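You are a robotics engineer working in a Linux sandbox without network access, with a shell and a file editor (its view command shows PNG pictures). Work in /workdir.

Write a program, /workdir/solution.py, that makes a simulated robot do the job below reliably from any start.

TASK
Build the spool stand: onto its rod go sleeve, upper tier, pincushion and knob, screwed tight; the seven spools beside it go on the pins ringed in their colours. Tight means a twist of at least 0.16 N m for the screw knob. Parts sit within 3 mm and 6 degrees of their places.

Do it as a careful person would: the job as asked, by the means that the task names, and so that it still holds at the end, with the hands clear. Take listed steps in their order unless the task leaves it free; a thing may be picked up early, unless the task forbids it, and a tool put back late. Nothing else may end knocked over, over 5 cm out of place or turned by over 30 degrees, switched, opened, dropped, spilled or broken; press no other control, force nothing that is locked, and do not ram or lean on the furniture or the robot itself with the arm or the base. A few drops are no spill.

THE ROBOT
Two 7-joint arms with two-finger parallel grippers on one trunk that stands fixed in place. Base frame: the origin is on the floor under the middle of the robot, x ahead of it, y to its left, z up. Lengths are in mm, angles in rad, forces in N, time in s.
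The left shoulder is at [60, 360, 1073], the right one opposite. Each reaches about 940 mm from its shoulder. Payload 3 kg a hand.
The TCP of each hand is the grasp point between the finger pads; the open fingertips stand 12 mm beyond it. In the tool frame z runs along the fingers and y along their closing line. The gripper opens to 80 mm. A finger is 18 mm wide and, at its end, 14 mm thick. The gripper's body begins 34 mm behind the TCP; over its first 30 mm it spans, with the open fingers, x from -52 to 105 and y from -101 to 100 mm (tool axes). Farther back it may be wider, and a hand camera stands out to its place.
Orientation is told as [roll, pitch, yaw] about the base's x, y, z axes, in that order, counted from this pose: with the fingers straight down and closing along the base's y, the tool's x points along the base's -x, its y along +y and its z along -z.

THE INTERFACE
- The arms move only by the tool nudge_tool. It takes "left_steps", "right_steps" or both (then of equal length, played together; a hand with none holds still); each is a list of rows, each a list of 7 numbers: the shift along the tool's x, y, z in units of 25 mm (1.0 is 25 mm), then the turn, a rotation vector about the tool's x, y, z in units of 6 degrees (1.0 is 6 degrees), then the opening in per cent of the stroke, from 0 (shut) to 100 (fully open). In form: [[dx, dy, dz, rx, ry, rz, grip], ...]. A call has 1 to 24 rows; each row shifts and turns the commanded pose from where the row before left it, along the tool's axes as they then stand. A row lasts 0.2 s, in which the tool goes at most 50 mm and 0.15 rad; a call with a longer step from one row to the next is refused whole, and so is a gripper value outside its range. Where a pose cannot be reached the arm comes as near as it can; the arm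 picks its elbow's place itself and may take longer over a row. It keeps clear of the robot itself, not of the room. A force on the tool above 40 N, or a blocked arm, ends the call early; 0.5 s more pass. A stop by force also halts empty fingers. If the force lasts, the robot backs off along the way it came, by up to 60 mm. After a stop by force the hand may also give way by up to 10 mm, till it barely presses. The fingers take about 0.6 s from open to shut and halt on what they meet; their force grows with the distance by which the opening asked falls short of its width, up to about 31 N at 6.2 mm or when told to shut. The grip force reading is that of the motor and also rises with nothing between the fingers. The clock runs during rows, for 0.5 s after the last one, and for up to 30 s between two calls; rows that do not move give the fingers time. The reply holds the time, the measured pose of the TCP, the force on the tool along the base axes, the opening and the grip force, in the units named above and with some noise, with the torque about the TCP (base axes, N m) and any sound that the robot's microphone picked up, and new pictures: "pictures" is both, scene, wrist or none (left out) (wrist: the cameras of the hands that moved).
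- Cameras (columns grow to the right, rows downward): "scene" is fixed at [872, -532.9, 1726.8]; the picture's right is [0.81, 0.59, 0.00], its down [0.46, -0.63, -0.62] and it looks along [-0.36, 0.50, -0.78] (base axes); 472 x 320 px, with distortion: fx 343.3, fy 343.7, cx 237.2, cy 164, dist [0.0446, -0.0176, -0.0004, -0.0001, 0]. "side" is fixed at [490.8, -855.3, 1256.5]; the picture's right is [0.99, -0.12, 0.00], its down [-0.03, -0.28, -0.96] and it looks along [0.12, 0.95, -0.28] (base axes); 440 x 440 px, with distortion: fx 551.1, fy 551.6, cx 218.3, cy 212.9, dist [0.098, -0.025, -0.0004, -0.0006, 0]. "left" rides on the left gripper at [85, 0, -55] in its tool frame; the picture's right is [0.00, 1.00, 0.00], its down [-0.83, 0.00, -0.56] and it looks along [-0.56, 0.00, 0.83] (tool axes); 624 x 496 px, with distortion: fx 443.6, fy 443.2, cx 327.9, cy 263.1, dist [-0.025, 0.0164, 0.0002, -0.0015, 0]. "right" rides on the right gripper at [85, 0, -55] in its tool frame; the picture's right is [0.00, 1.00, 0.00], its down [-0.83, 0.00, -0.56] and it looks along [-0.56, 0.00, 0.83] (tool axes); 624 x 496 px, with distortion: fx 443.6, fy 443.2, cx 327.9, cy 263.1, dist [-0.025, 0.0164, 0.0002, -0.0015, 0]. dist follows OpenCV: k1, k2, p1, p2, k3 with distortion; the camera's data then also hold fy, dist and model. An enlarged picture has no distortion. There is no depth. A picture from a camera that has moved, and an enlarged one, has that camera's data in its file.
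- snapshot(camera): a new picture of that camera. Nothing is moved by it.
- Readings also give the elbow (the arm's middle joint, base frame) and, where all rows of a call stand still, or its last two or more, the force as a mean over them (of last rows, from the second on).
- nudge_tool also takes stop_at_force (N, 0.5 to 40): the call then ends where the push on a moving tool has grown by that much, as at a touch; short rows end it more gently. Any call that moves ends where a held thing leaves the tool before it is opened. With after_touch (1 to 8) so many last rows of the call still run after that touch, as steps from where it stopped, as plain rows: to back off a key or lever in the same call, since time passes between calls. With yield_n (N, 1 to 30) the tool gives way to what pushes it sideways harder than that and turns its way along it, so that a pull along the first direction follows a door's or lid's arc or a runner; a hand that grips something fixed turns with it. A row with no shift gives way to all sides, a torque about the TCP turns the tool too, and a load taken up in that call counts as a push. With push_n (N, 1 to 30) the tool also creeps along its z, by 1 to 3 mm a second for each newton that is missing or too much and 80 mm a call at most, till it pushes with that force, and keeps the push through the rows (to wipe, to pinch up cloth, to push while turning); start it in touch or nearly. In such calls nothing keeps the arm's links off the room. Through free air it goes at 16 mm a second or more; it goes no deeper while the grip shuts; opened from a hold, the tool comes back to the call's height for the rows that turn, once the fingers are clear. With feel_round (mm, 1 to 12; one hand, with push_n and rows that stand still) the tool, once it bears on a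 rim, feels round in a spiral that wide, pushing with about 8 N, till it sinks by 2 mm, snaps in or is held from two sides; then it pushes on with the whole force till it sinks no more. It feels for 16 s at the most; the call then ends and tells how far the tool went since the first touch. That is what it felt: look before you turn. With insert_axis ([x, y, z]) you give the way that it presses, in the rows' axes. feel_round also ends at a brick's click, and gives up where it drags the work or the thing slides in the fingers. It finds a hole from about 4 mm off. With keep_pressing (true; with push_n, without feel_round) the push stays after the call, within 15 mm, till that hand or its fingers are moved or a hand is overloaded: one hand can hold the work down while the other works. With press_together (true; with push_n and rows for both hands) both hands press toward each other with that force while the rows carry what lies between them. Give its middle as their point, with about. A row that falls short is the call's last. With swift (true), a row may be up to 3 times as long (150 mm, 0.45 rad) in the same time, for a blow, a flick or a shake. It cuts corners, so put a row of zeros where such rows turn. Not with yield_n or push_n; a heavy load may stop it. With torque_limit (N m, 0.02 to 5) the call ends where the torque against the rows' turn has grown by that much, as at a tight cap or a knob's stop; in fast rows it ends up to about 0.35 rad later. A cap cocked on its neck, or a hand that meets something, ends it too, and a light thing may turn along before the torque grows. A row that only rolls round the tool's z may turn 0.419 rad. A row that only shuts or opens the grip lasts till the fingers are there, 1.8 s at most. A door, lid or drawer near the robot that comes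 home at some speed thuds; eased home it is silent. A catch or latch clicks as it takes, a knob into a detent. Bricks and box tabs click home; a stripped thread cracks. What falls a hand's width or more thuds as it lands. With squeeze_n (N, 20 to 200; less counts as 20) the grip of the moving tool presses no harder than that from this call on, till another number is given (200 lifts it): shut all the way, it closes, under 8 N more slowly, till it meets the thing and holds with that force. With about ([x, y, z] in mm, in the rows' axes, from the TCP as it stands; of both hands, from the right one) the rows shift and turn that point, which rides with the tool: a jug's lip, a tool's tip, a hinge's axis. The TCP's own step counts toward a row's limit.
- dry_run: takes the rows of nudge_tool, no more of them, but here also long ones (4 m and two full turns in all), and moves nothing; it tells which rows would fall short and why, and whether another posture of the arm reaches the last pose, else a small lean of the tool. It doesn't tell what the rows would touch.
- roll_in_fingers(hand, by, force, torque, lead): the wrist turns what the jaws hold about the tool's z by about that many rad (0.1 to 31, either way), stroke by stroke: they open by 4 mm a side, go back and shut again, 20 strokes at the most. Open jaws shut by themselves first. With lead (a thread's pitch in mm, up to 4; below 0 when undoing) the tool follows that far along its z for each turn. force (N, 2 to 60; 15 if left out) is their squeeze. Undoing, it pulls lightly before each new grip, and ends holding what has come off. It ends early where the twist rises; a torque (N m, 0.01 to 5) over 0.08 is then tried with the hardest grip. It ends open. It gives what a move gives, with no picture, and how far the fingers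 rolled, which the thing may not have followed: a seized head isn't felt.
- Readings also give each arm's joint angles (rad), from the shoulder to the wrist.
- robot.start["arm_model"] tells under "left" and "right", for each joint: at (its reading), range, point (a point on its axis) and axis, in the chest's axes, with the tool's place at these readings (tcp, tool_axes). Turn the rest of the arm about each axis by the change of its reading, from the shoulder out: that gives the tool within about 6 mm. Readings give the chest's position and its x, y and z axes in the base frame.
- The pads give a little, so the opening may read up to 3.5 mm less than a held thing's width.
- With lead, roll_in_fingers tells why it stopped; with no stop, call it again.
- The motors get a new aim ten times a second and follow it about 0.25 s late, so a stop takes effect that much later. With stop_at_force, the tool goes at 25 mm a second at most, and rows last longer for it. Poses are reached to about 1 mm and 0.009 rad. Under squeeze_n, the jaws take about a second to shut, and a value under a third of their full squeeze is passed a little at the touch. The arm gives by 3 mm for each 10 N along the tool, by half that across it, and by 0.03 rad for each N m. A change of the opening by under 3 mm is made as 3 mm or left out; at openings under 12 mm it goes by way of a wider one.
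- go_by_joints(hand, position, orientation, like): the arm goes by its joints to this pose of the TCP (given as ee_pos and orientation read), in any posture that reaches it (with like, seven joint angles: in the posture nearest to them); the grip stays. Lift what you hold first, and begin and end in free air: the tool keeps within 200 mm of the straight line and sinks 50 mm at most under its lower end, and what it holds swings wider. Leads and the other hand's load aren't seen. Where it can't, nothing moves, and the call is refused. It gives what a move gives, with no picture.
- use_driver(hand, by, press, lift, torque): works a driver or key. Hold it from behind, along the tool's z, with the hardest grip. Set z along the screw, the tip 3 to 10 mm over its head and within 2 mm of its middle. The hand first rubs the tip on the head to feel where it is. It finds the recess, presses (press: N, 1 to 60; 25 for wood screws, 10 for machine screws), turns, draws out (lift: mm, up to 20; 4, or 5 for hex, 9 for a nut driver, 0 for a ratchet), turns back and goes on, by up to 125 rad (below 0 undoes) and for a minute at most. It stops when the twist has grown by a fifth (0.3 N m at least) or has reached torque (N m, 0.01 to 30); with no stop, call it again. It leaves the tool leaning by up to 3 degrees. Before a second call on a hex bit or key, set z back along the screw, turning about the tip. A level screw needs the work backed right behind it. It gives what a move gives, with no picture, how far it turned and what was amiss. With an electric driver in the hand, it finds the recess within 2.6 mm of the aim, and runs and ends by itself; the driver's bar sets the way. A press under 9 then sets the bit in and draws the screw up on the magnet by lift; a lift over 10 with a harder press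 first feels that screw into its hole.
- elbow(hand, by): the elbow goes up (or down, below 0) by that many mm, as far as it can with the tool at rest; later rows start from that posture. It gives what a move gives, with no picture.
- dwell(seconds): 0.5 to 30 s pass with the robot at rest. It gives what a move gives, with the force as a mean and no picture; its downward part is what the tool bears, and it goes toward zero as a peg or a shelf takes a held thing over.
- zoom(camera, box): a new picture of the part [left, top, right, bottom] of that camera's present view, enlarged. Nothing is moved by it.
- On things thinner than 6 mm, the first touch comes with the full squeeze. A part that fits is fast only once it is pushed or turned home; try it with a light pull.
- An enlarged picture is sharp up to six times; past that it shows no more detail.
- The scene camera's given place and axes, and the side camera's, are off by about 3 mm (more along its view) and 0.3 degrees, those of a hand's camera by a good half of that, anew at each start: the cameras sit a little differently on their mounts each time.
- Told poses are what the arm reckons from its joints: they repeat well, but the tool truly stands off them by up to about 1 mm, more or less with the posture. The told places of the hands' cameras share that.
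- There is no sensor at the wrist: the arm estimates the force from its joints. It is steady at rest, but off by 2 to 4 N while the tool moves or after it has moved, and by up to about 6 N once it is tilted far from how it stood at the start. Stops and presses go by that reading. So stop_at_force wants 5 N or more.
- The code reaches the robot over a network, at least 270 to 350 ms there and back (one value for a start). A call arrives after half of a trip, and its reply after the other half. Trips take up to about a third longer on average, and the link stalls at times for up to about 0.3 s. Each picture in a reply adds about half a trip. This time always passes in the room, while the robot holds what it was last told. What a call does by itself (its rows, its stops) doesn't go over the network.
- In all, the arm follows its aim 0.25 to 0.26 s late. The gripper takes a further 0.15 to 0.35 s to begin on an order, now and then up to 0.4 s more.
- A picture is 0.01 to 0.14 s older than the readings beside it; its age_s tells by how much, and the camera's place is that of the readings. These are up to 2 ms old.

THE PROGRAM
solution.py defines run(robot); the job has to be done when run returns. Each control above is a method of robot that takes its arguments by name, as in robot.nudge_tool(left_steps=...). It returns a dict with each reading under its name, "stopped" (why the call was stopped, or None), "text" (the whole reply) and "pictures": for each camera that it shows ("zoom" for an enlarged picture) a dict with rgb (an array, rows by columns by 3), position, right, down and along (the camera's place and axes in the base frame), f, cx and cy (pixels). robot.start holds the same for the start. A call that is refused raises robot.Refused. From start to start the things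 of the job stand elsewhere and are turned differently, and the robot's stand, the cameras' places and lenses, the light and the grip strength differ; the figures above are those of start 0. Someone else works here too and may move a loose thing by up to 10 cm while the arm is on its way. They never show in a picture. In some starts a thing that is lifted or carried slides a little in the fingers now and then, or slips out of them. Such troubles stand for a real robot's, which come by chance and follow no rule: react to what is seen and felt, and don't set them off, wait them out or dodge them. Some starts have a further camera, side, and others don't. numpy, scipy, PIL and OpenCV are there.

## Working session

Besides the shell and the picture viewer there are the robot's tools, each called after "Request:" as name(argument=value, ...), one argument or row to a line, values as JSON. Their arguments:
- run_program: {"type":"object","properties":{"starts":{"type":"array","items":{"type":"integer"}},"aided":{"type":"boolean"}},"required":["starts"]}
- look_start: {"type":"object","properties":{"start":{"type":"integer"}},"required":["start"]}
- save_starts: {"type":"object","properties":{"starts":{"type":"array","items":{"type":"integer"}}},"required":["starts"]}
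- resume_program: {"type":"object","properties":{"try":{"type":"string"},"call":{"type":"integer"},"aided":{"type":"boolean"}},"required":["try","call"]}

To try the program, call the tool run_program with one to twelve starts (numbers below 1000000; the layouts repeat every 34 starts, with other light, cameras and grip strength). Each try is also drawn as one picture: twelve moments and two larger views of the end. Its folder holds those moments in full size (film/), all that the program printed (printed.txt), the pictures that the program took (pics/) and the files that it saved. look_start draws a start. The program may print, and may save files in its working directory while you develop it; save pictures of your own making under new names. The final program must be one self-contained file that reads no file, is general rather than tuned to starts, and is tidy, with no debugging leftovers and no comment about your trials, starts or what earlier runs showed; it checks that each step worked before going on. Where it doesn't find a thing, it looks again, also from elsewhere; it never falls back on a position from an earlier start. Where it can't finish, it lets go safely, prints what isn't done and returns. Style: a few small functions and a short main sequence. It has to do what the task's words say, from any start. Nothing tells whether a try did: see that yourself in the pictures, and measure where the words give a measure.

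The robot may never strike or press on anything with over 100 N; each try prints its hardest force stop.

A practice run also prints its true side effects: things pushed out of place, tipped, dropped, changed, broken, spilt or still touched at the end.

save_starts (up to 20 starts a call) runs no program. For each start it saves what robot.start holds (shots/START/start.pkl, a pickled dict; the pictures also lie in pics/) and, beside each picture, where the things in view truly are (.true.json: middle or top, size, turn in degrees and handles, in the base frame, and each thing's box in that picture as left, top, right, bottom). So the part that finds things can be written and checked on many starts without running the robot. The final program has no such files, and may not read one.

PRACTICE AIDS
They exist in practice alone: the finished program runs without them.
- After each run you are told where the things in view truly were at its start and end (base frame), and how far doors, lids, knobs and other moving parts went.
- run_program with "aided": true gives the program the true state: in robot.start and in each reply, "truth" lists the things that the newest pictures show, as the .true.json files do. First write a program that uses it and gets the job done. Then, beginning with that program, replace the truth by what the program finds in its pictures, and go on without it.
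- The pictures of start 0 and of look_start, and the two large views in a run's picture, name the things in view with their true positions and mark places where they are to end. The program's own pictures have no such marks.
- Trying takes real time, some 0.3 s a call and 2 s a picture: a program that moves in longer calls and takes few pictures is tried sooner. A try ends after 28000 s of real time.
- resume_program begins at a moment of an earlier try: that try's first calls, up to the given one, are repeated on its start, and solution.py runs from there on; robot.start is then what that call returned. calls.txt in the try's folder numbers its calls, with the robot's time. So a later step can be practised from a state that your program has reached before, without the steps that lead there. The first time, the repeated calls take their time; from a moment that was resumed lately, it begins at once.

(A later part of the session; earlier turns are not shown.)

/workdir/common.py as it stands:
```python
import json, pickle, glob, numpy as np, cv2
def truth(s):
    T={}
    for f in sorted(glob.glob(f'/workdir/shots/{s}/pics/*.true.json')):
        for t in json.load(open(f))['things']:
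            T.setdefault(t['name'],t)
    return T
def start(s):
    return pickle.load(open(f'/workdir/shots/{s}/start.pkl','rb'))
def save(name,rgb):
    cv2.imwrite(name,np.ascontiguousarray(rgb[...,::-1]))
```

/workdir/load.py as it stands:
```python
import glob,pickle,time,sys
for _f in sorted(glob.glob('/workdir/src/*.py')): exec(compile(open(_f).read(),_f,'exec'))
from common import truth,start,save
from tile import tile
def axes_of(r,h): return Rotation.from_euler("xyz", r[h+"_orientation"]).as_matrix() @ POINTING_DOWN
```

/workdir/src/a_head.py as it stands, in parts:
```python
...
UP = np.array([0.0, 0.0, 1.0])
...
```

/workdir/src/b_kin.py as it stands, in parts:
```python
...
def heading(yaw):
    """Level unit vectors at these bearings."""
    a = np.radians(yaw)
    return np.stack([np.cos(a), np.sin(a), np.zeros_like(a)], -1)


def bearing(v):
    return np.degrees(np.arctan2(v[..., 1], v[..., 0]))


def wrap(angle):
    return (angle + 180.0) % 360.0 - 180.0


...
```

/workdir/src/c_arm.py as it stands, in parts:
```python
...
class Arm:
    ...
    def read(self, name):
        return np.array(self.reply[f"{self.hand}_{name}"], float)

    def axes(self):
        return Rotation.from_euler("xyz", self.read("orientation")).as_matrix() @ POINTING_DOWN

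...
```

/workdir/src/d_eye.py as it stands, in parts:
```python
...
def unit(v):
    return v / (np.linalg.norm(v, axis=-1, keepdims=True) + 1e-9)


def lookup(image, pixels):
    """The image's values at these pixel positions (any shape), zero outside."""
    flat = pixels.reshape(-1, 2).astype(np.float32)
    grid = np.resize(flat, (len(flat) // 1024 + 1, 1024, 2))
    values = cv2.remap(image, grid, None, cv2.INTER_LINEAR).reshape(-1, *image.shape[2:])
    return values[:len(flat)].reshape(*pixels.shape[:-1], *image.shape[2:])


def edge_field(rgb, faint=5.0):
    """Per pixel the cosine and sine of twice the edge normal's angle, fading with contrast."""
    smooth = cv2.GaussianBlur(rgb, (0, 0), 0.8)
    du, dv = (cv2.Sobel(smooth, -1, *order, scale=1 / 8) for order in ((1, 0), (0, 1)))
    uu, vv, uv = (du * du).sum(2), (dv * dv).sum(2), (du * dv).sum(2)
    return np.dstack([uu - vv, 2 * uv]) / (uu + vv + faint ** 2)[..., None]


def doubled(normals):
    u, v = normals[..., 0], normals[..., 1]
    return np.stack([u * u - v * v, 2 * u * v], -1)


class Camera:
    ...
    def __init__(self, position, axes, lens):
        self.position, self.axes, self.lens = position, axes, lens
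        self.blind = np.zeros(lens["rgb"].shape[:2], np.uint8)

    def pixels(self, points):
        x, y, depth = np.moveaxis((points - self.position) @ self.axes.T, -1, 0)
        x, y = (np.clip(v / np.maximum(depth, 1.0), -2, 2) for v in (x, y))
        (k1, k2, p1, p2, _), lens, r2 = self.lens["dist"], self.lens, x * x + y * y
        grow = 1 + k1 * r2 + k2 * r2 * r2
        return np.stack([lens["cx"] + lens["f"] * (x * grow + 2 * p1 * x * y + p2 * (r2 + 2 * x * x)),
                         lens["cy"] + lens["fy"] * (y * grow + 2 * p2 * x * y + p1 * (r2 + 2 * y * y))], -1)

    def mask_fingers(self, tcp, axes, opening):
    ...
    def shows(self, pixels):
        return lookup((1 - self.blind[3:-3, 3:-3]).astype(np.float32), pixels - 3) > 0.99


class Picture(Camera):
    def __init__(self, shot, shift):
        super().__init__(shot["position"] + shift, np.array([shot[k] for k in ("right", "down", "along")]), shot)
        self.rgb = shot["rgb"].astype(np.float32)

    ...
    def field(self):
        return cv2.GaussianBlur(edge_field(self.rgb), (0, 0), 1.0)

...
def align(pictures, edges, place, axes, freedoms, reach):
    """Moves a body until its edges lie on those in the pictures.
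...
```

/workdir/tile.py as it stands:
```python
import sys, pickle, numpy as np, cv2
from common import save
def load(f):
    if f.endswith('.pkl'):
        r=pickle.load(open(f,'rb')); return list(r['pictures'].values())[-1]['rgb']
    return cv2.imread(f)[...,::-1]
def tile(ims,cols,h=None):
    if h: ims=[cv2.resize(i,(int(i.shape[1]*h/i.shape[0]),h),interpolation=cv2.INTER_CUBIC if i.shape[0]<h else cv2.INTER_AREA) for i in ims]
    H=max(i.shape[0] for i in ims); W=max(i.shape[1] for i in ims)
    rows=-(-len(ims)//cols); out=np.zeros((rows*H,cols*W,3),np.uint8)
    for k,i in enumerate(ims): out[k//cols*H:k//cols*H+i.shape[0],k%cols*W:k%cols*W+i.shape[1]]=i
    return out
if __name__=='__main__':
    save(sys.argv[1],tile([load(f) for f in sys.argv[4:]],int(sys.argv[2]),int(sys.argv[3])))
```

View /workdir/v/a.png

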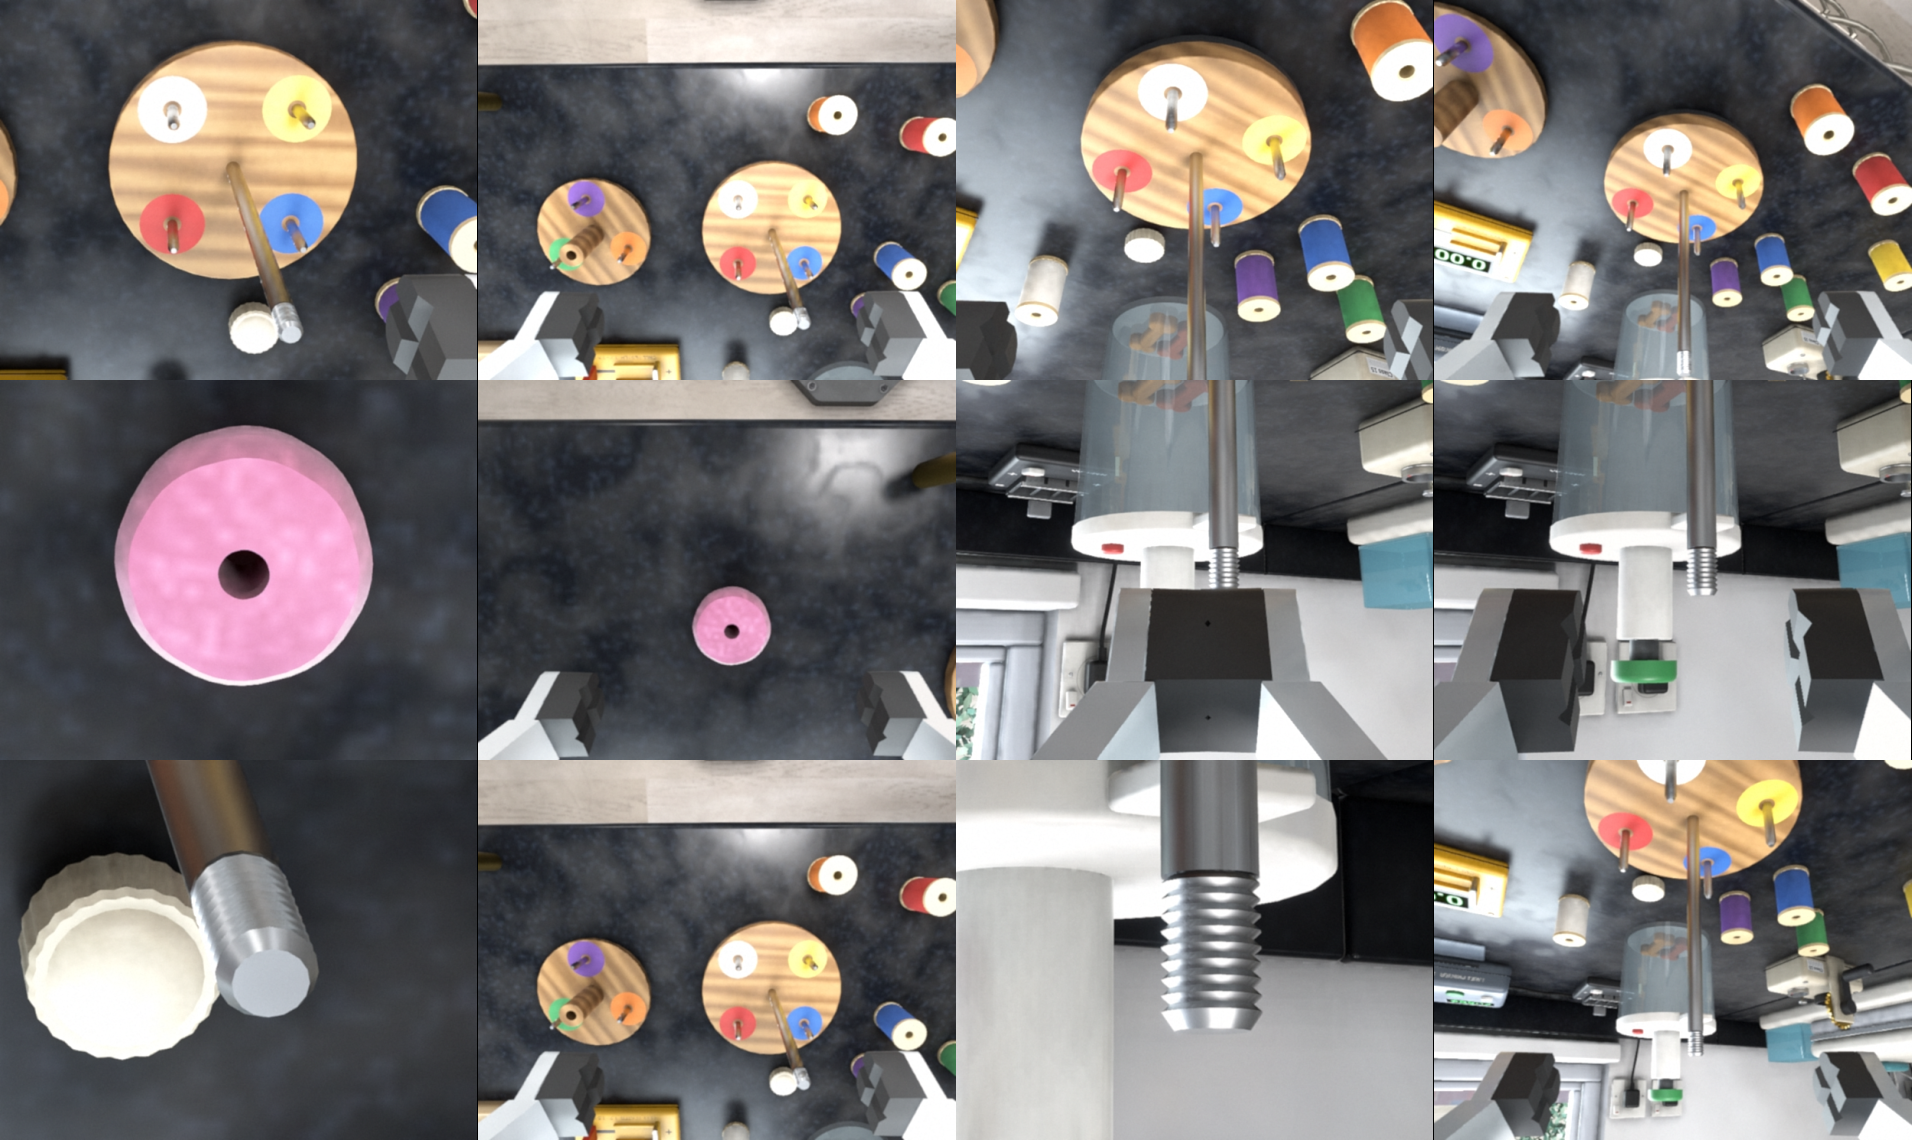

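```bash
cd /workdir; python - <<'E'
s=open('src/d_eye.py').read()
s=s.replace('''    def __init__(self, shot, shift):
        super().__init__(shot["position"] + shift, np.array([shot[k] for k in ("right", "down", "along")]), shot)
''','''    def __init__(self, shot, position):
        super().__init__(position, np.array([shot[k] for k in ("right", "down", "along")]), shot)
''')
s+='''

def shifts(directions):
    return [[*direction, 0, 0, 0] for direction in directions]


def turns(directions):
    return [[0, 0, 0, *direction] for direction in directions]


# Edges of a fully open finger that its hand's camera sees, in the tool frame.
FINGER_EDGES = np.array([[(9, 54.2, 7.6), (9, 54.1, -4.6)], [(9, 49.2, 7.6), (9, 49.25, -4.6)],
                         [(9, 48, -5.4), (9, 41, -5.35)], [(8, 48.2, -5.4), (-8, 48.35, -5.15)],
                         [(9, 53, 9.5), (9, 41, 9.45)], [(-9, 47, -5.2), (-9, 41, -5.1)]])
CAMERA_MOUNT = np.array([85.0, 0.0, -55.0])


def measure_mount(shot, tcp, axes):
    """Where the camera truly sits on the tool, told by the open fingers in its picture."""
    lines = np.vstack([FINGER_EDGES, FINGER_EDGES * [1, -1, 1]])
    points = np.linspace(lines[:, 0], lines[:, 1], 12).reshape(-1, 3)
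    tangents = np.tile(unit(lines[:, 1] - lines[:, 0]), (12, 1))
    picture = Picture(shot, tcp + axes @ CAMERA_MOUNT)
    place, _, share = align([picture], lambda _, at, turn: (at + points @ turn.T, tangents @ turn.T),
                            tcp, axes, shifts(2 * picture.axes), [2.5, 2.5, 4])
    return CAMERA_MOUNT + axes.T @ (tcp - place) if share > 0.55 else None
'''
open('src/d_eye.py','w').write(s)
E
cat > src/e_parts.py <<'E'


# ---------------------------------------------------------------- the parts
# A shape is a list of upright cylinders [x, y, radius, bottom, top] over the part's foot.
# A flat one is a circle drawn on the part: a bore's mouth or a coloured ring.

COUNTER = 910.0
RING = 18.3


def pin_places(count, radius):
    return radius * heading(np.arange(count) * 360.0 / count)


def pinned(count, radius, deck):
    return [row for x, y, _ in pin_places(count, radius)
            for row in ([x, y, RING, deck, deck], [x, y, 3, deck, deck + 31])]


@dataclass(frozen=True, eq=False)
class Kind:
    shape: np.ndarray
    face: tuple            # radius and height of the round face that it is found by
    width: float           # where the fingers take it
    holds: tuple           # heights of the TCP over its foot
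    tilts: tuple
    pins: tuple = ()       # count, radius and deck height

    @property
    def height(self):
        return self.shape[:, 4].max()

    @property
    def radius(self):
        return self.shape[:, 2].max()


def stacked(*rings):
    return [[0, 0, *ring] for ring in rings]


BASE = Kind(np.array(stacked((68, 0, 24), (4, 24, 172)) + pinned(4, 47, 24)), (68, 24),
            8, (152,), (0, 20, 40, -20, -40, -60), (4, 47, 24))
TIER = Kind(np.array(stacked((58, 0, 8), (10.5, 8, 60), (4.5, 60, 60)) + pinned(3, 38, 8)), (58, 8),
            21, (53,), (35, 40, 45, -35, -42, -50), (3, 38, 8))
SLEEVE = Kind(np.array(stacked((7.75, 0, 54), (5.3, 54, 54))), (7.75, 54),
              15.5, (46,), (-70, -75, -80))
CUSHION = Kind(np.array(stacked((23.5, 6, 16), (20.5, 0, 22), (4.5, 22, 22))), (23, 14),
               47, (17,), (0, 10, 20, 30, -15, -30, -45))
KNOB = Kind(np.array(stacked((14.7, 6, 16), (8, 0, 6), (10, 16, 19))), (14.7, 14),
            29.5, (17,), (0,))
SPOOL = Kind(np.array(stacked((16, 0, 3), (15.5, 3, 42), (16, 42, 45), (3.7, 45, 45))), (16, 45),
             31, (37,), (0, 5, 10, 15, 20, 25, 30, 35, 40, -20, -35, -50, -60))


def upright(yaw):
    return Rotation.from_euler("z", yaw, degrees=True).as_matrix()


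@dataclass(eq=False)
class Part:
    name: str
    kind: Kind
    place: np.ndarray
    axes: np.ndarray = field(default_factory=lambda: np.eye(3))
    host: "Part" = None
    seat: np.ndarray = None    # where its foot belongs, in the host's frame
    mounted: bool = False


def hidden(points, eye, shape):
    """Which points lie behind or inside the shape's cylinders, as seen from the eye."""
    x, y, radius, bottom, top = shape[shape[:, 4] > shape[:, 3]].T
    ray = (eye - points)[:, None]
    rise = np.where(np.abs(ray[..., 2]) < 1e-6, 1e-6, ray[..., 2])
    ends = np.stack([bottom + 0.3 - points[:, 2:], top - 0.3 - points[:, 2:]]) / rise
    first, last = np.maximum(ends.min(0), 0), np.minimum(ends.max(0), 1)
    offset = np.stack([x, y], -1) - points[:, None, :2]
    nearest = np.clip((offset * ray[..., :2]).sum(2) / ((ray[..., :2] ** 2).sum(2) + 1e-9), first, last)
    passing = np.linalg.norm(offset - nearest[..., None] * ray[..., :2], axis=2)
    return ((first < last) & (passing < radius - 0.3)).any(1)


def contours(shape, eye):
    """Points and tangents on the rims and side outlines of a shape, as seen from the eye."""
    points, tangents = [], []
    for x, y, radius, bottom, top in shape:
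        outward = heading(np.linspace(0, 360, int(12 + 6 * radius ** 0.7), endpoint=False))
        for z in {bottom, top}:
            points.append([x, y, z] + radius * outward)
            tangents.append(np.cross(UP, outward))
        toward = eye[:2] - [x, y]
        spread = np.degrees(np.arccos(min(radius / (np.linalg.norm(toward) + 1e-9), 1.0)))
        heights = np.arange(bottom + 2, top - 1, 2.0)[:, None]
        for side in heading(bearing(toward) + np.array([-spread, spread])):
            points.append([x, y, 0] + radius * side + heights * UP)
            tangents.append(np.tile(UP, (len(heights), 1)))
    return np.vstack(points), np.vstack(tangents)


def in_sight(camera, points, parts):
    seen = camera.shows(camera.pixels(points))
    for part in parts:
        eye = (camera.position - part.place) @ part.axes
        seen &= ~hidden((points - part.place) @ part.axes, eye, part.kind.shape)
    return seen


def edges_of(shape, others):
    """The edge function, for `align`, of a shape that the other parts may hide."""
    def edges(camera, place, axes):
        eye = (camera.position - place) @ axes
        points, tangents = contours(shape, eye)
        open_view = ~hidden(points, eye, shape)
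        points, tangents = place + points[open_view] @ axes.T, tangents[open_view] @ axes.T
        crosswise = np.linalg.norm(np.cross(tangents, unit(points - camera.position)), axis=1) > 0.25
        seen = crosswise & in_sight(camera, points, others)
        return points[seen], tangents[seen]
    return edges


def level_freedoms(kind):
    return shifts(2 * np.eye(3)[:2]) + (turns([2 * UP]) if kind.pins else [])
E
cat > dev.py <<'E'
exec(open('load.py').read())
KINDS={'spool stand base':BASE,'upper tier':TIER,'brass sleeve':SLEEVE,'pincushion':CUSHION,'screw knob':KNOB}
def kind_of(n): return KINDS.get(n) or (SPOOL if n.endswith('cotton spool') else None)
def true_parts(T):
    out=[]
    for n,t in T.items():
        k=kind_of(n)
        if k: out.append(Part(n,k,np.array([*t['centre'][:2],t['foot_top_z'][0]],float),upright(t['yaw']+(45 if k is BASE else 90 if k is TIER else 0))))
    return out
def survey(d):
    st,out=pickle.load(open(d+'/survey.pkl','rb')); s=int(d.split('start')[1])
    M={h:np.median([m for m in [measure_mount(p,np.array(r[h+'_ee_pos']),axes_of(r,h)) for hh,r,p in out if hh==h] if m is not None],0) for h in set(o[0] for o in out)}
    ps=[]
    for h,r,p in out:
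        R=axes_of(r,h); tcp=np.array(r[h+'_ee_pos']); P=Picture(p,tcp+R@M[h]); P.mask_fingers(tcp,R,80); P.hand=h; ps.append(P)
    return ps,true_parts(truth(s))
def draw(P,pts,im=None,col=(0,255,0),k=2):
    if im is None: im=cv2.resize(P.rgb,None,fx=k,fy=k,interpolation=cv2.INTER_CUBIC).clip(0,255).astype(np.uint8)
    for u,v in P.pixels(pts): cv2.circle(im,(int(round(((u+.5)*k-.5)*4)),int(round(((v+.5)*k-.5)*4))),4,col,-1,cv2.LINE_AA,2)
    return im
E
cat > t1.py <<'E'
exec(open('dev.py').read())
import collections
E=collections.defaultdict(list); ms=[]
for d in sorted(glob.glob('runs/010_*')):
    ps,parts=survey(d)
    for p in parts:
        e=edges_of(p.kind.shape,[o for o in parts if o is not p])
        pl,ax,sh=align(ps,e,p.place,p.axes,level_freedoms(p.kind)+shifts([2*UP]),[2,2])
        E[p.name if p.kind is not SPOOL else 'spool'].append([*(pl-p.place),wrap(bearing(ax[:,0])-bearing(p.axes[:,0])),sh])
for n,v in E.items(): v=np.array(v); print(n,v.mean(0).round(2),v.std(0).round(2),v[:,4].min().round(2),np.abs(v[:,:2]).max().round(1))
E
time python t1.py
```

```text
spool stand base [ 0.69 -0.05 -0.37  0.01  0.71] [0.47 0.68 1.55 0.29 0.06] 0.6 2.0
brass sleeve [ 0.71  0.1  -0.85  0.    0.67] [0.95 1.   1.53 0.   0.06] 0.56 2.7
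upper tier [ 1.   -0.08 -0.38  0.03  0.74] [0.61 0.83 0.9  0.31 0.05] 0.62 2.5
pincushion [ 0.78  0.07 -0.68  0.    0.63] [0.64 0.74 1.69 0.   0.05] 0.54 2.0
spool [ 0.44 -0.03  0.15  0.    0.81] [0.74 0.75 1.4  0.   0.06] 0.64 2.0
screw knob [ 0.73 -0.03 -0.28  0.    0.53] [1.06 1.19 1.06 0.   0.08] 0.39 2.4
real	0m20.111s
user	0m25.518s
sys	0m0.427s
```

```bash
cd /workdir; cat > src/f_find.py <<'E'


# ---------------------------------------------------------------- finding the parts

def ground_grid(pictures, cell, margin=330.0):
    """Points of the counter's plane around the middles of the pictures."""
    middles = np.array([p.position + p.axes[2] * (COUNTER - p.position[2]) / p.axes[2, 2] for p in pictures])
    xs, ys = (np.arange(middles[:, k].min() - margin, middles[:, k].max() + margin, cell) for k in (0, 1))
    return np.stack(np.meshgrid(xs, ys, [COUNTER], indexing="ij"), -1)[:, :, 0].astype(np.float32)


def round_faces(pictures, kind, most):
    """Foot places under the level discs that have the size and height of this kind's face."""
    cell, (radius, height) = 1.5, kind.face
    grid = ground_grid(pictures, cell)
    total, views = 0.0, 0.0
    for picture in pictures:
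        coarse = picture.pixels(grid[::4, ::4] + height * UP).astype(np.float32)
        pixels = cv2.warpAffine(coarse, 4.0 * np.eye(2, 3), grid.shape[1::-1], borderMode=cv2.BORDER_REPLICATE)
        seen = picture.shows(pixels)
        total, views = total + edge_field(lookup(picture.rgb, pixels)) * seen[..., None], views + seen
    half = int(radius / cell) + 4
    offsets = np.dstack(np.meshgrid(*[np.arange(-half, half + 1.0)] * 2))
    rim = np.exp(-0.5 * (np.linalg.norm(offsets, axis=2) - radius / cell) ** 2)
    kernel = doubled(unit(offsets)) * (rim / rim.sum())[..., None]
    mean = total / (views + 0.5)[..., None]
    score = sum(cv2.filter2D(mean[..., k], -1, kernel[..., k]) for k in (0, 1))
    peaks = np.argwhere((score == ndimage.maximum_filter(score, half)) & (score > 0.15))
    peaks = sorted(map(tuple, peaks), key=lambda at: -score[at])[:most]
    return [(grid[at].astype(float), score[at]) for at in peaks]
E
cat > t1.py <<'E'
exec(open('dev.py').read())
import collections
for d in sorted(glob.glob('runs/010_*')):
    ps,parts=survey(d); t=time.time(); line=d[-7:]
    for nm,k in (('base',BASE),('tier',TIER),('cush',CUSHION),('spool',SPOOL),('knob',KNOB),('sleeve',SLEEVE)):
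        c=round_faces(ps,k,30); tr=[p for p in parts if p.kind is k]
        good=[];bad=[]
        for pl,sc in c:
            (good if min(np.linalg.norm(pl-p.place) for p in tr)<5 else bad).append(sc)
        line+=' %s %d/%d %.2f>%.2f(%d)'%(nm,len(good),len(tr),min(good,default=0),max(bad,default=0),sum(b>min(good,default=0) for b in bad))
    print(line,'%.1fs'%(time.time()-t))
E
time python t1.py
```

```text
_start0 base 1/1 0.83>0.32(0) tier 1/1 0.84>0.37(0) cush 1/1 0.81>0.47(0) spool 7/7 0.77>0.79(2) knob 1/1 0.88>0.62(0) sleeve 1/1 0.60>0.46(0) 3.7s
start14 base 1/1 0.77>0.31(0) tier 1/1 0.82>0.37(0) cush 1/1 0.83>0.48(0) spool 7/7 0.81>0.70(0) knob 1/1 0.87>0.56(0) sleeve 1/1 0.78>0.50(0) 3.6s
start16 base 1/1 0.79>0.30(0) tier 1/1 0.82>0.33(0) cush 1/1 0.81>0.50(0) spool 7/7 0.80>0.80(0) knob 1/1 0.87>0.61(0) sleeve 1/1 0.73>0.51(0) 3.9s
_start2 base 1/1 0.76>0.31(0) tier 1/1 0.81>0.37(0) cush 1/1 0.77>0.44(0) spool 7/7 0.76>0.77(1) knob 1/1 0.87>0.59(0) sleeve 1/1 0.78>0.51(0) 3.9s
start20 base 1/1 0.83>0.31(0) tier 1/1 0.84>0.36(0) cush 1/1 0.82>0.47(0) spool 7/7 0.78>0.67(0) knob 1/1 0.82>0.60(0) sleeve 1/1 0.79>0.57(0) 3.4s
start21 base 1/1 0.77>0.31(0) tier 1/1 0.82>0.35(0) cush 1/1 0.81>0.43(0) spool 7/7 0.63>0.82(2) knob 1/1 0.87>0.60(0) sleeve 1/1 0.78>0.47(0) 4.4s
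start24 base 1/1 0.81>0.29(0) tier 1/1 0.84>0.36(0) cush 1/1 0.81>0.46(0) spool 7/7 0.66>0.77(2) knob 1/1 0.82>0.64(0) sleeve 1/1 0.54>0.51(0) 3.5s
start29 base 1/1 0.77>0.33(0) tier 1/1 0.80>0.35(0) cush 1/1 0.72>0.49(0) spool 7/7 0.72>0.80(2) knob 1/1 0.79>0.53(0) sleeve 1/1 0.75>0.53(0) 3.6s
start30 base 1/1 0.82>0.33(0) tier 1/1 0.83>0.35(0) cush 1/1 0.82>0.47(0) spool 7/7 0.73>0.71(0) knob 1/1 0.89>0.59(0) sleeve 1/1 0.79>0.46(0) 4.1s
start31 base 1/1 0.81>0.31(0) tier 1/1 0.83>0.32(0) cush 1/1 0.84>0.49(0) spool 7/7 0.77>0.68(0) knob 1/1 0.86>0.54(0) sleeve 1/1 0.76>0.56(0) 3.8s
_start7 base 1/1 0.80>0.32(0) tier 1/1 0.83>0.35(0) cush 1/1 0.78>0.47(0) spool 7/7 0.68>0.76(2) knob 1/1 0.84>0.64(0) sleeve 1/1 0.78>0.54(0) 3.5s
_start9 base 1/1 0.78>0.32(0) tier 1/1 0.80>0.36(0) cush 1/1 0.84>0.50(0) spool 7/7 0.76>0.69(0) knob 1/1 0.86>0.55(0) sleeve 1/1 0.77>0.47(0) 3.6s
real	0m50.484s
user	0m56.378s
sys	0m3.623s
```

```bash
cd /workdir; cat > t1.py <<'E'
exec(open('dev.py').read())
ims=[]
for d in sorted(glob.glob('runs/010_*')):
    ps,parts=survey(d); g=ground_grid(ps,2.5); best=np.full((*g.shape[:2],3),255.)
    for P in ps:
        px=P.pixels(g); c=lookup(P.rgb,px); ok=P.shows(px)&(c[...,0]<best[...,0]); best[ok]=c[ok]
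    ims.append(best[::-1,::-1].astype(np.uint8))
save('v/a.png',tile(ims,4,300))
E
time python t1.py
```

```text
real	0m7.123s
user	0m12.373s
sys	0m0.505s
```

View /workdir/v/a.png

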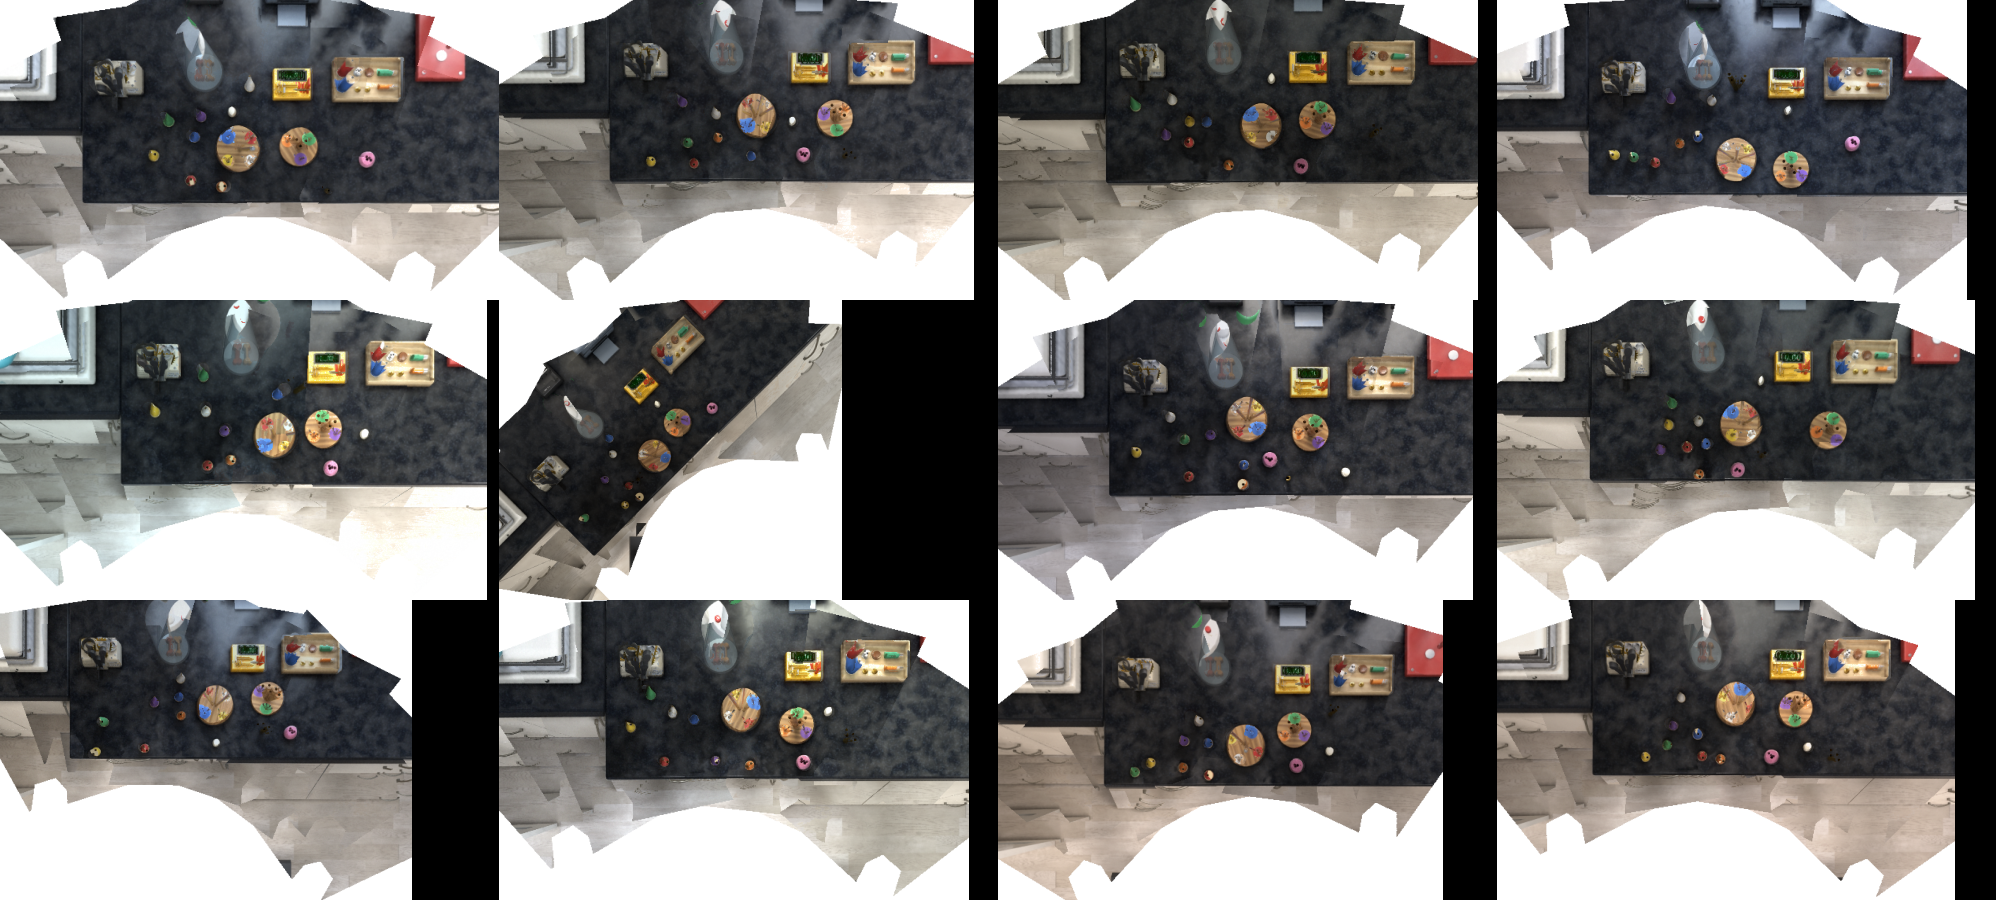

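```bash
cd /workdir; python - <<'E'
s=open('src/f_find.py').read()
s=s.replace('''        coarse = picture.pixels(grid[::4, ::4] + height * UP).astype(np.float32)
        pixels = cv2.warpAffine(coarse, 4.0 * np.eye(2, 3), grid.shape[1::-1], borderMode=cv2.BORDER_REPLICATE)
        seen = picture.shows(pixels)
        total, views = total + edge_field(lookup(picture.rgb, pixels)) * seen[..., None], views + seen
''','''        rgb, seen = from_above(picture, grid, height)
        total, views = total + edge_field(rgb) * seen[..., None], views + seen
''').replace('''def round_faces''','''def from_above(picture, grid, height):
    """The picture laid onto the grid at this height over the counter, and where it has data."""
    coarse = picture.pixels(grid[::4, ::4] + height * UP).astype(np.float32)
    pixels = cv2.warpAffine(coarse, 4.0 * np.eye(2, 3), grid.shape[1::-1], borderMode=cv2.BORDER_REPLICATE)
    return lookup(picture.rgb, pixels), picture.shows(pixels)


def round_faces''')
s+='''

def edge_agreement(pictures, grid, height):
    """How well the pictures agree that a level edge lies at this height, and their number."""
    total, power, views = 0.0, 0.0, 0.0
    for picture in pictures:
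        rgb, seen = from_above(picture, grid, height)
        grey = cv2.GaussianBlur(np.sqrt(rgb @ np.float32([0.5, 0.35, 0.15])), (0, 0), 0.7)
        slope = cv2.Sobel(grey, -1, 1, 0, scale=1 / 8) + 1j * cv2.Sobel(grey, -1, 0, 1, scale=1 / 8)
        slope *= cv2.erode(seen.astype(np.float32), np.ones((5, 5))) / np.hypot(np.abs(slope), 0.25)
        total, power, views = total + slope, power + np.abs(slope) ** 2, views + seen
    pairs = np.maximum(views * (views - 1), 2)
    return cv2.GaussianBlur((np.abs(total) ** 2 - power) / pairs, (0, 0), 1.5), views
'''
open('src/f_find.py','w').write(s)
E
cat > t1.py <<'E'
exec(open('dev.py').read())
ims=[]
for d in sorted(glob.glob('runs/010_*'))[3:9]:
    ps,parts=survey(d); g=ground_grid(ps,2.5); t=time.time()
    hs=np.arange(0,160,5.); A=[];N=[]
    for h in hs:
        a,n=edge_agreement(ps,g,h); A.append(a); N.append(n)
    A=np.array(A); N=np.array(N); print(time.time()-t)
    ok=(A>np.where(N>=3,0.4,0.62))&(A>=ndimage.maximum_filter(A,(5,1,1)))
    H=(ok*(hs[:,None,None]+1)).max(0)
    im=cv2.applyColorMap((H*1.6).clip(0,255).astype(np.uint8),cv2.COLORMAP_JET)[...,::-1].copy(); im[H==0]=0
    ims.append(im[::-1,::-1])
save('v/a.png',tile(ims,3,440))
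E
time python t1.py
```

```text
2.5473501682281494
2.393559455871582
3.0111045837402344
2.481875419616699
2.5746357440948486
2.3616812229156494
real	0m18.797s
user	0m24.739s
sys	0m1.790s
```

View /workdir/v/a.png

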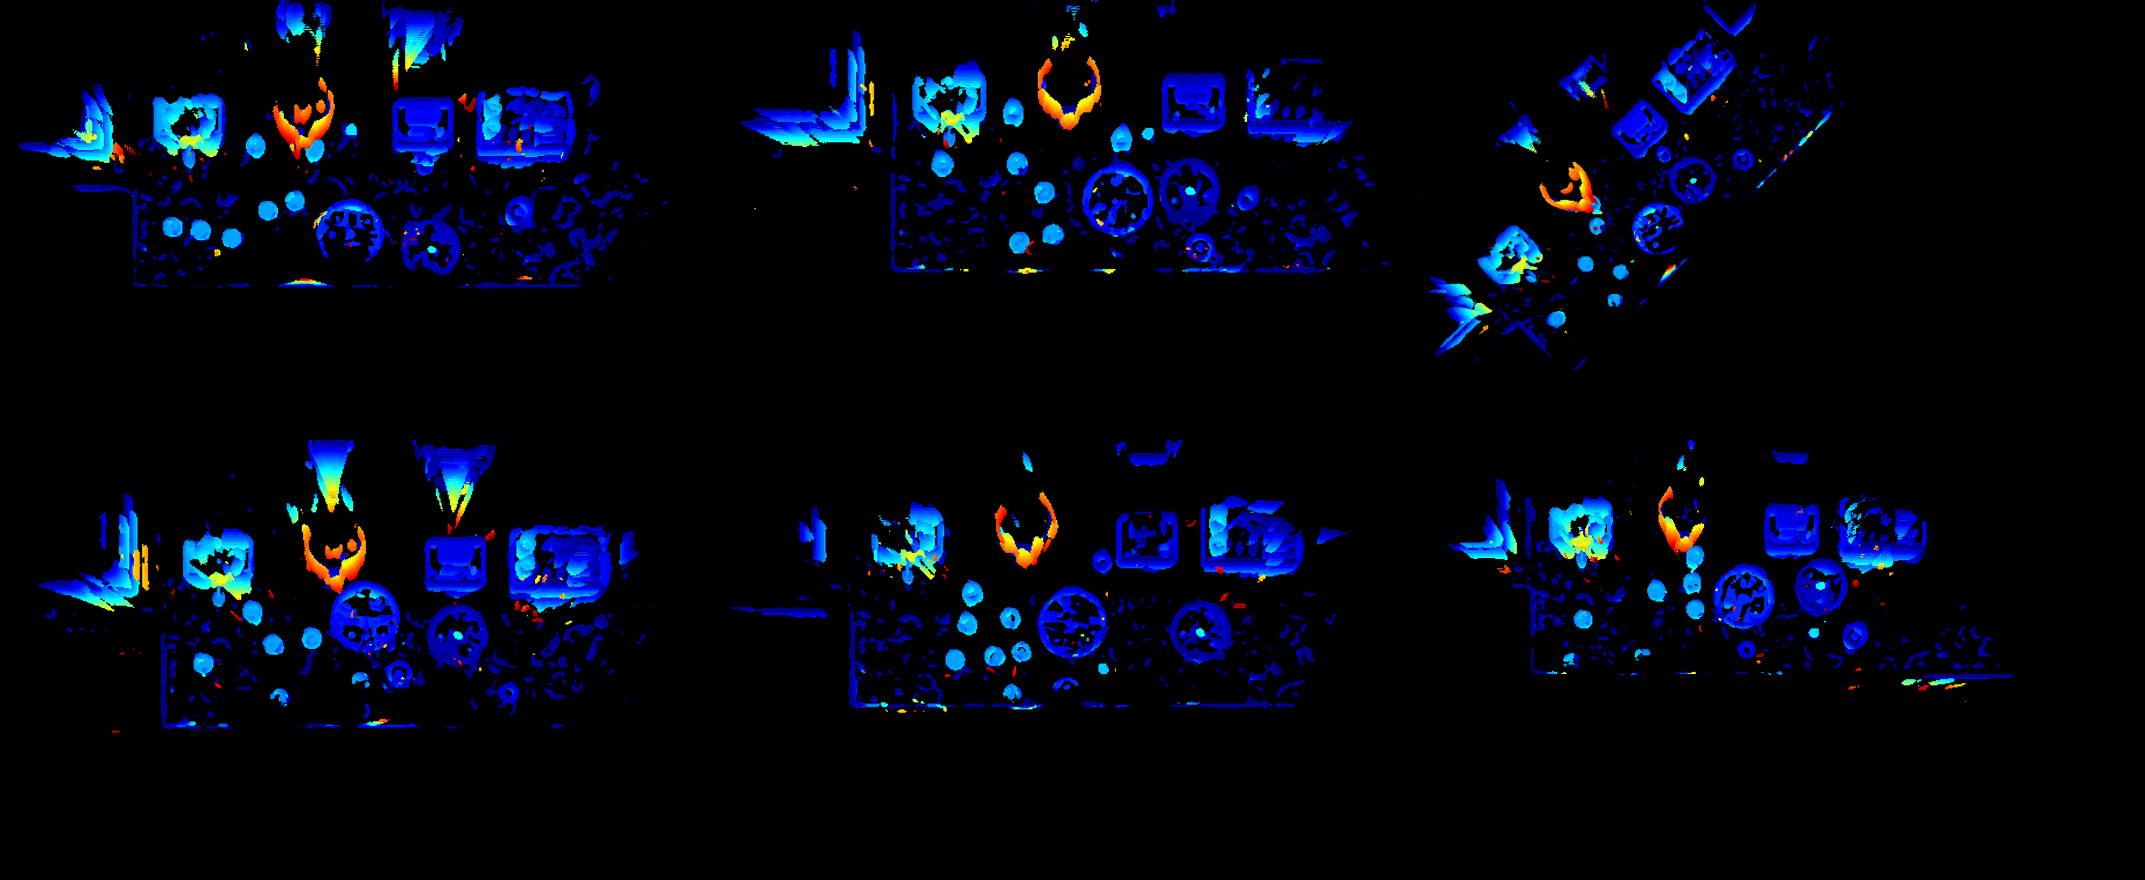

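```bash
cd /workdir; cat >> src/f_find.py <<'E'


def height_map(pictures, grid):
    """Heights over the counter of the edges that several pictures agree on."""
    cell, levels = grid[1, 0, 0] - grid[0, 0, 0], np.arange(0.0, 160.0, 5.0)
    scores = []
    for height in levels:
        agreement, views = edge_agreement(pictures, grid, height)
        scores.append((agreement * np.minimum(views / 3.5, 1)).astype(np.float32))
    votes = np.zeros((len(levels), *grid.shape[:2]), np.uint8)
    for picture in pictures:
        rays = grid[::2, ::2] - picture.position
        rays = rays[picture.shows(picture.pixels(grid[::2, ::2]))]
        reach = (COUNTER + levels[:, None] - picture.position[2]) / rays[:, 2]
        cells = (picture.position[:2] + reach[..., None] * rays[:, :2] - grid[0, 0, :2]) / cell
        along = np.array([lookup(score, at[:, ::-1]) for score, at in zip(scores, cells)])
        best = along.argmax(0)
        rival = np.where(np.abs(np.arange(len(levels))[:, None] - best) > 4, along, 0).max(0)
        sure = np.flatnonzero((along.max(0) > 0.3) & (along.max(0) > rival + 0.12))
        hit = np.zeros(votes.shape, bool)
        hit[(best[sure], *cells[best[sure], sure].round().astype(int).clip(0, np.array(grid.shape[:2]) - 1).T)] = True
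        votes += ndimage.maximum_filter(hit, (3, 2, 2))
    solid = votes >= 2
    labels, _ = ndimage.label(solid, np.ones((3, 3, 3)))
    solid &= (np.bincount(labels.ravel()) > 60)[labels]
    return (solid * levels[:, None, None]).max(0)
E
cat > t1.py <<'E'
exec(open('dev.py').read())
ims=[]
for d in sorted(glob.glob('runs/010_*')):
    ps,parts=survey(d); g=ground_grid(ps,2.5); t=time.time()
    H=height_map(ps,g); print('%.1f'%(time.time()-t),end=' ')
    im=cv2.applyColorMap((H*1.6).clip(0,255).astype(np.uint8),cv2.COLORMAP_JET)[...,::-1].copy(); im[H<8]=0
    im=im[::-1,::-1]
    ims.append(im[:300,40:600] if im.shape[0]<400 else im[30:430,:])
save('v/a.png',tile(ims,3,330))
E
time python t1.py
```

```text
2.9 3.0 3.0 3.0 2.9 3.1 2.7 3.0 3.1 3.1 3.2 3.0 
real	0m41.258s
user	0m53.811s
sys	0m2.871s
```

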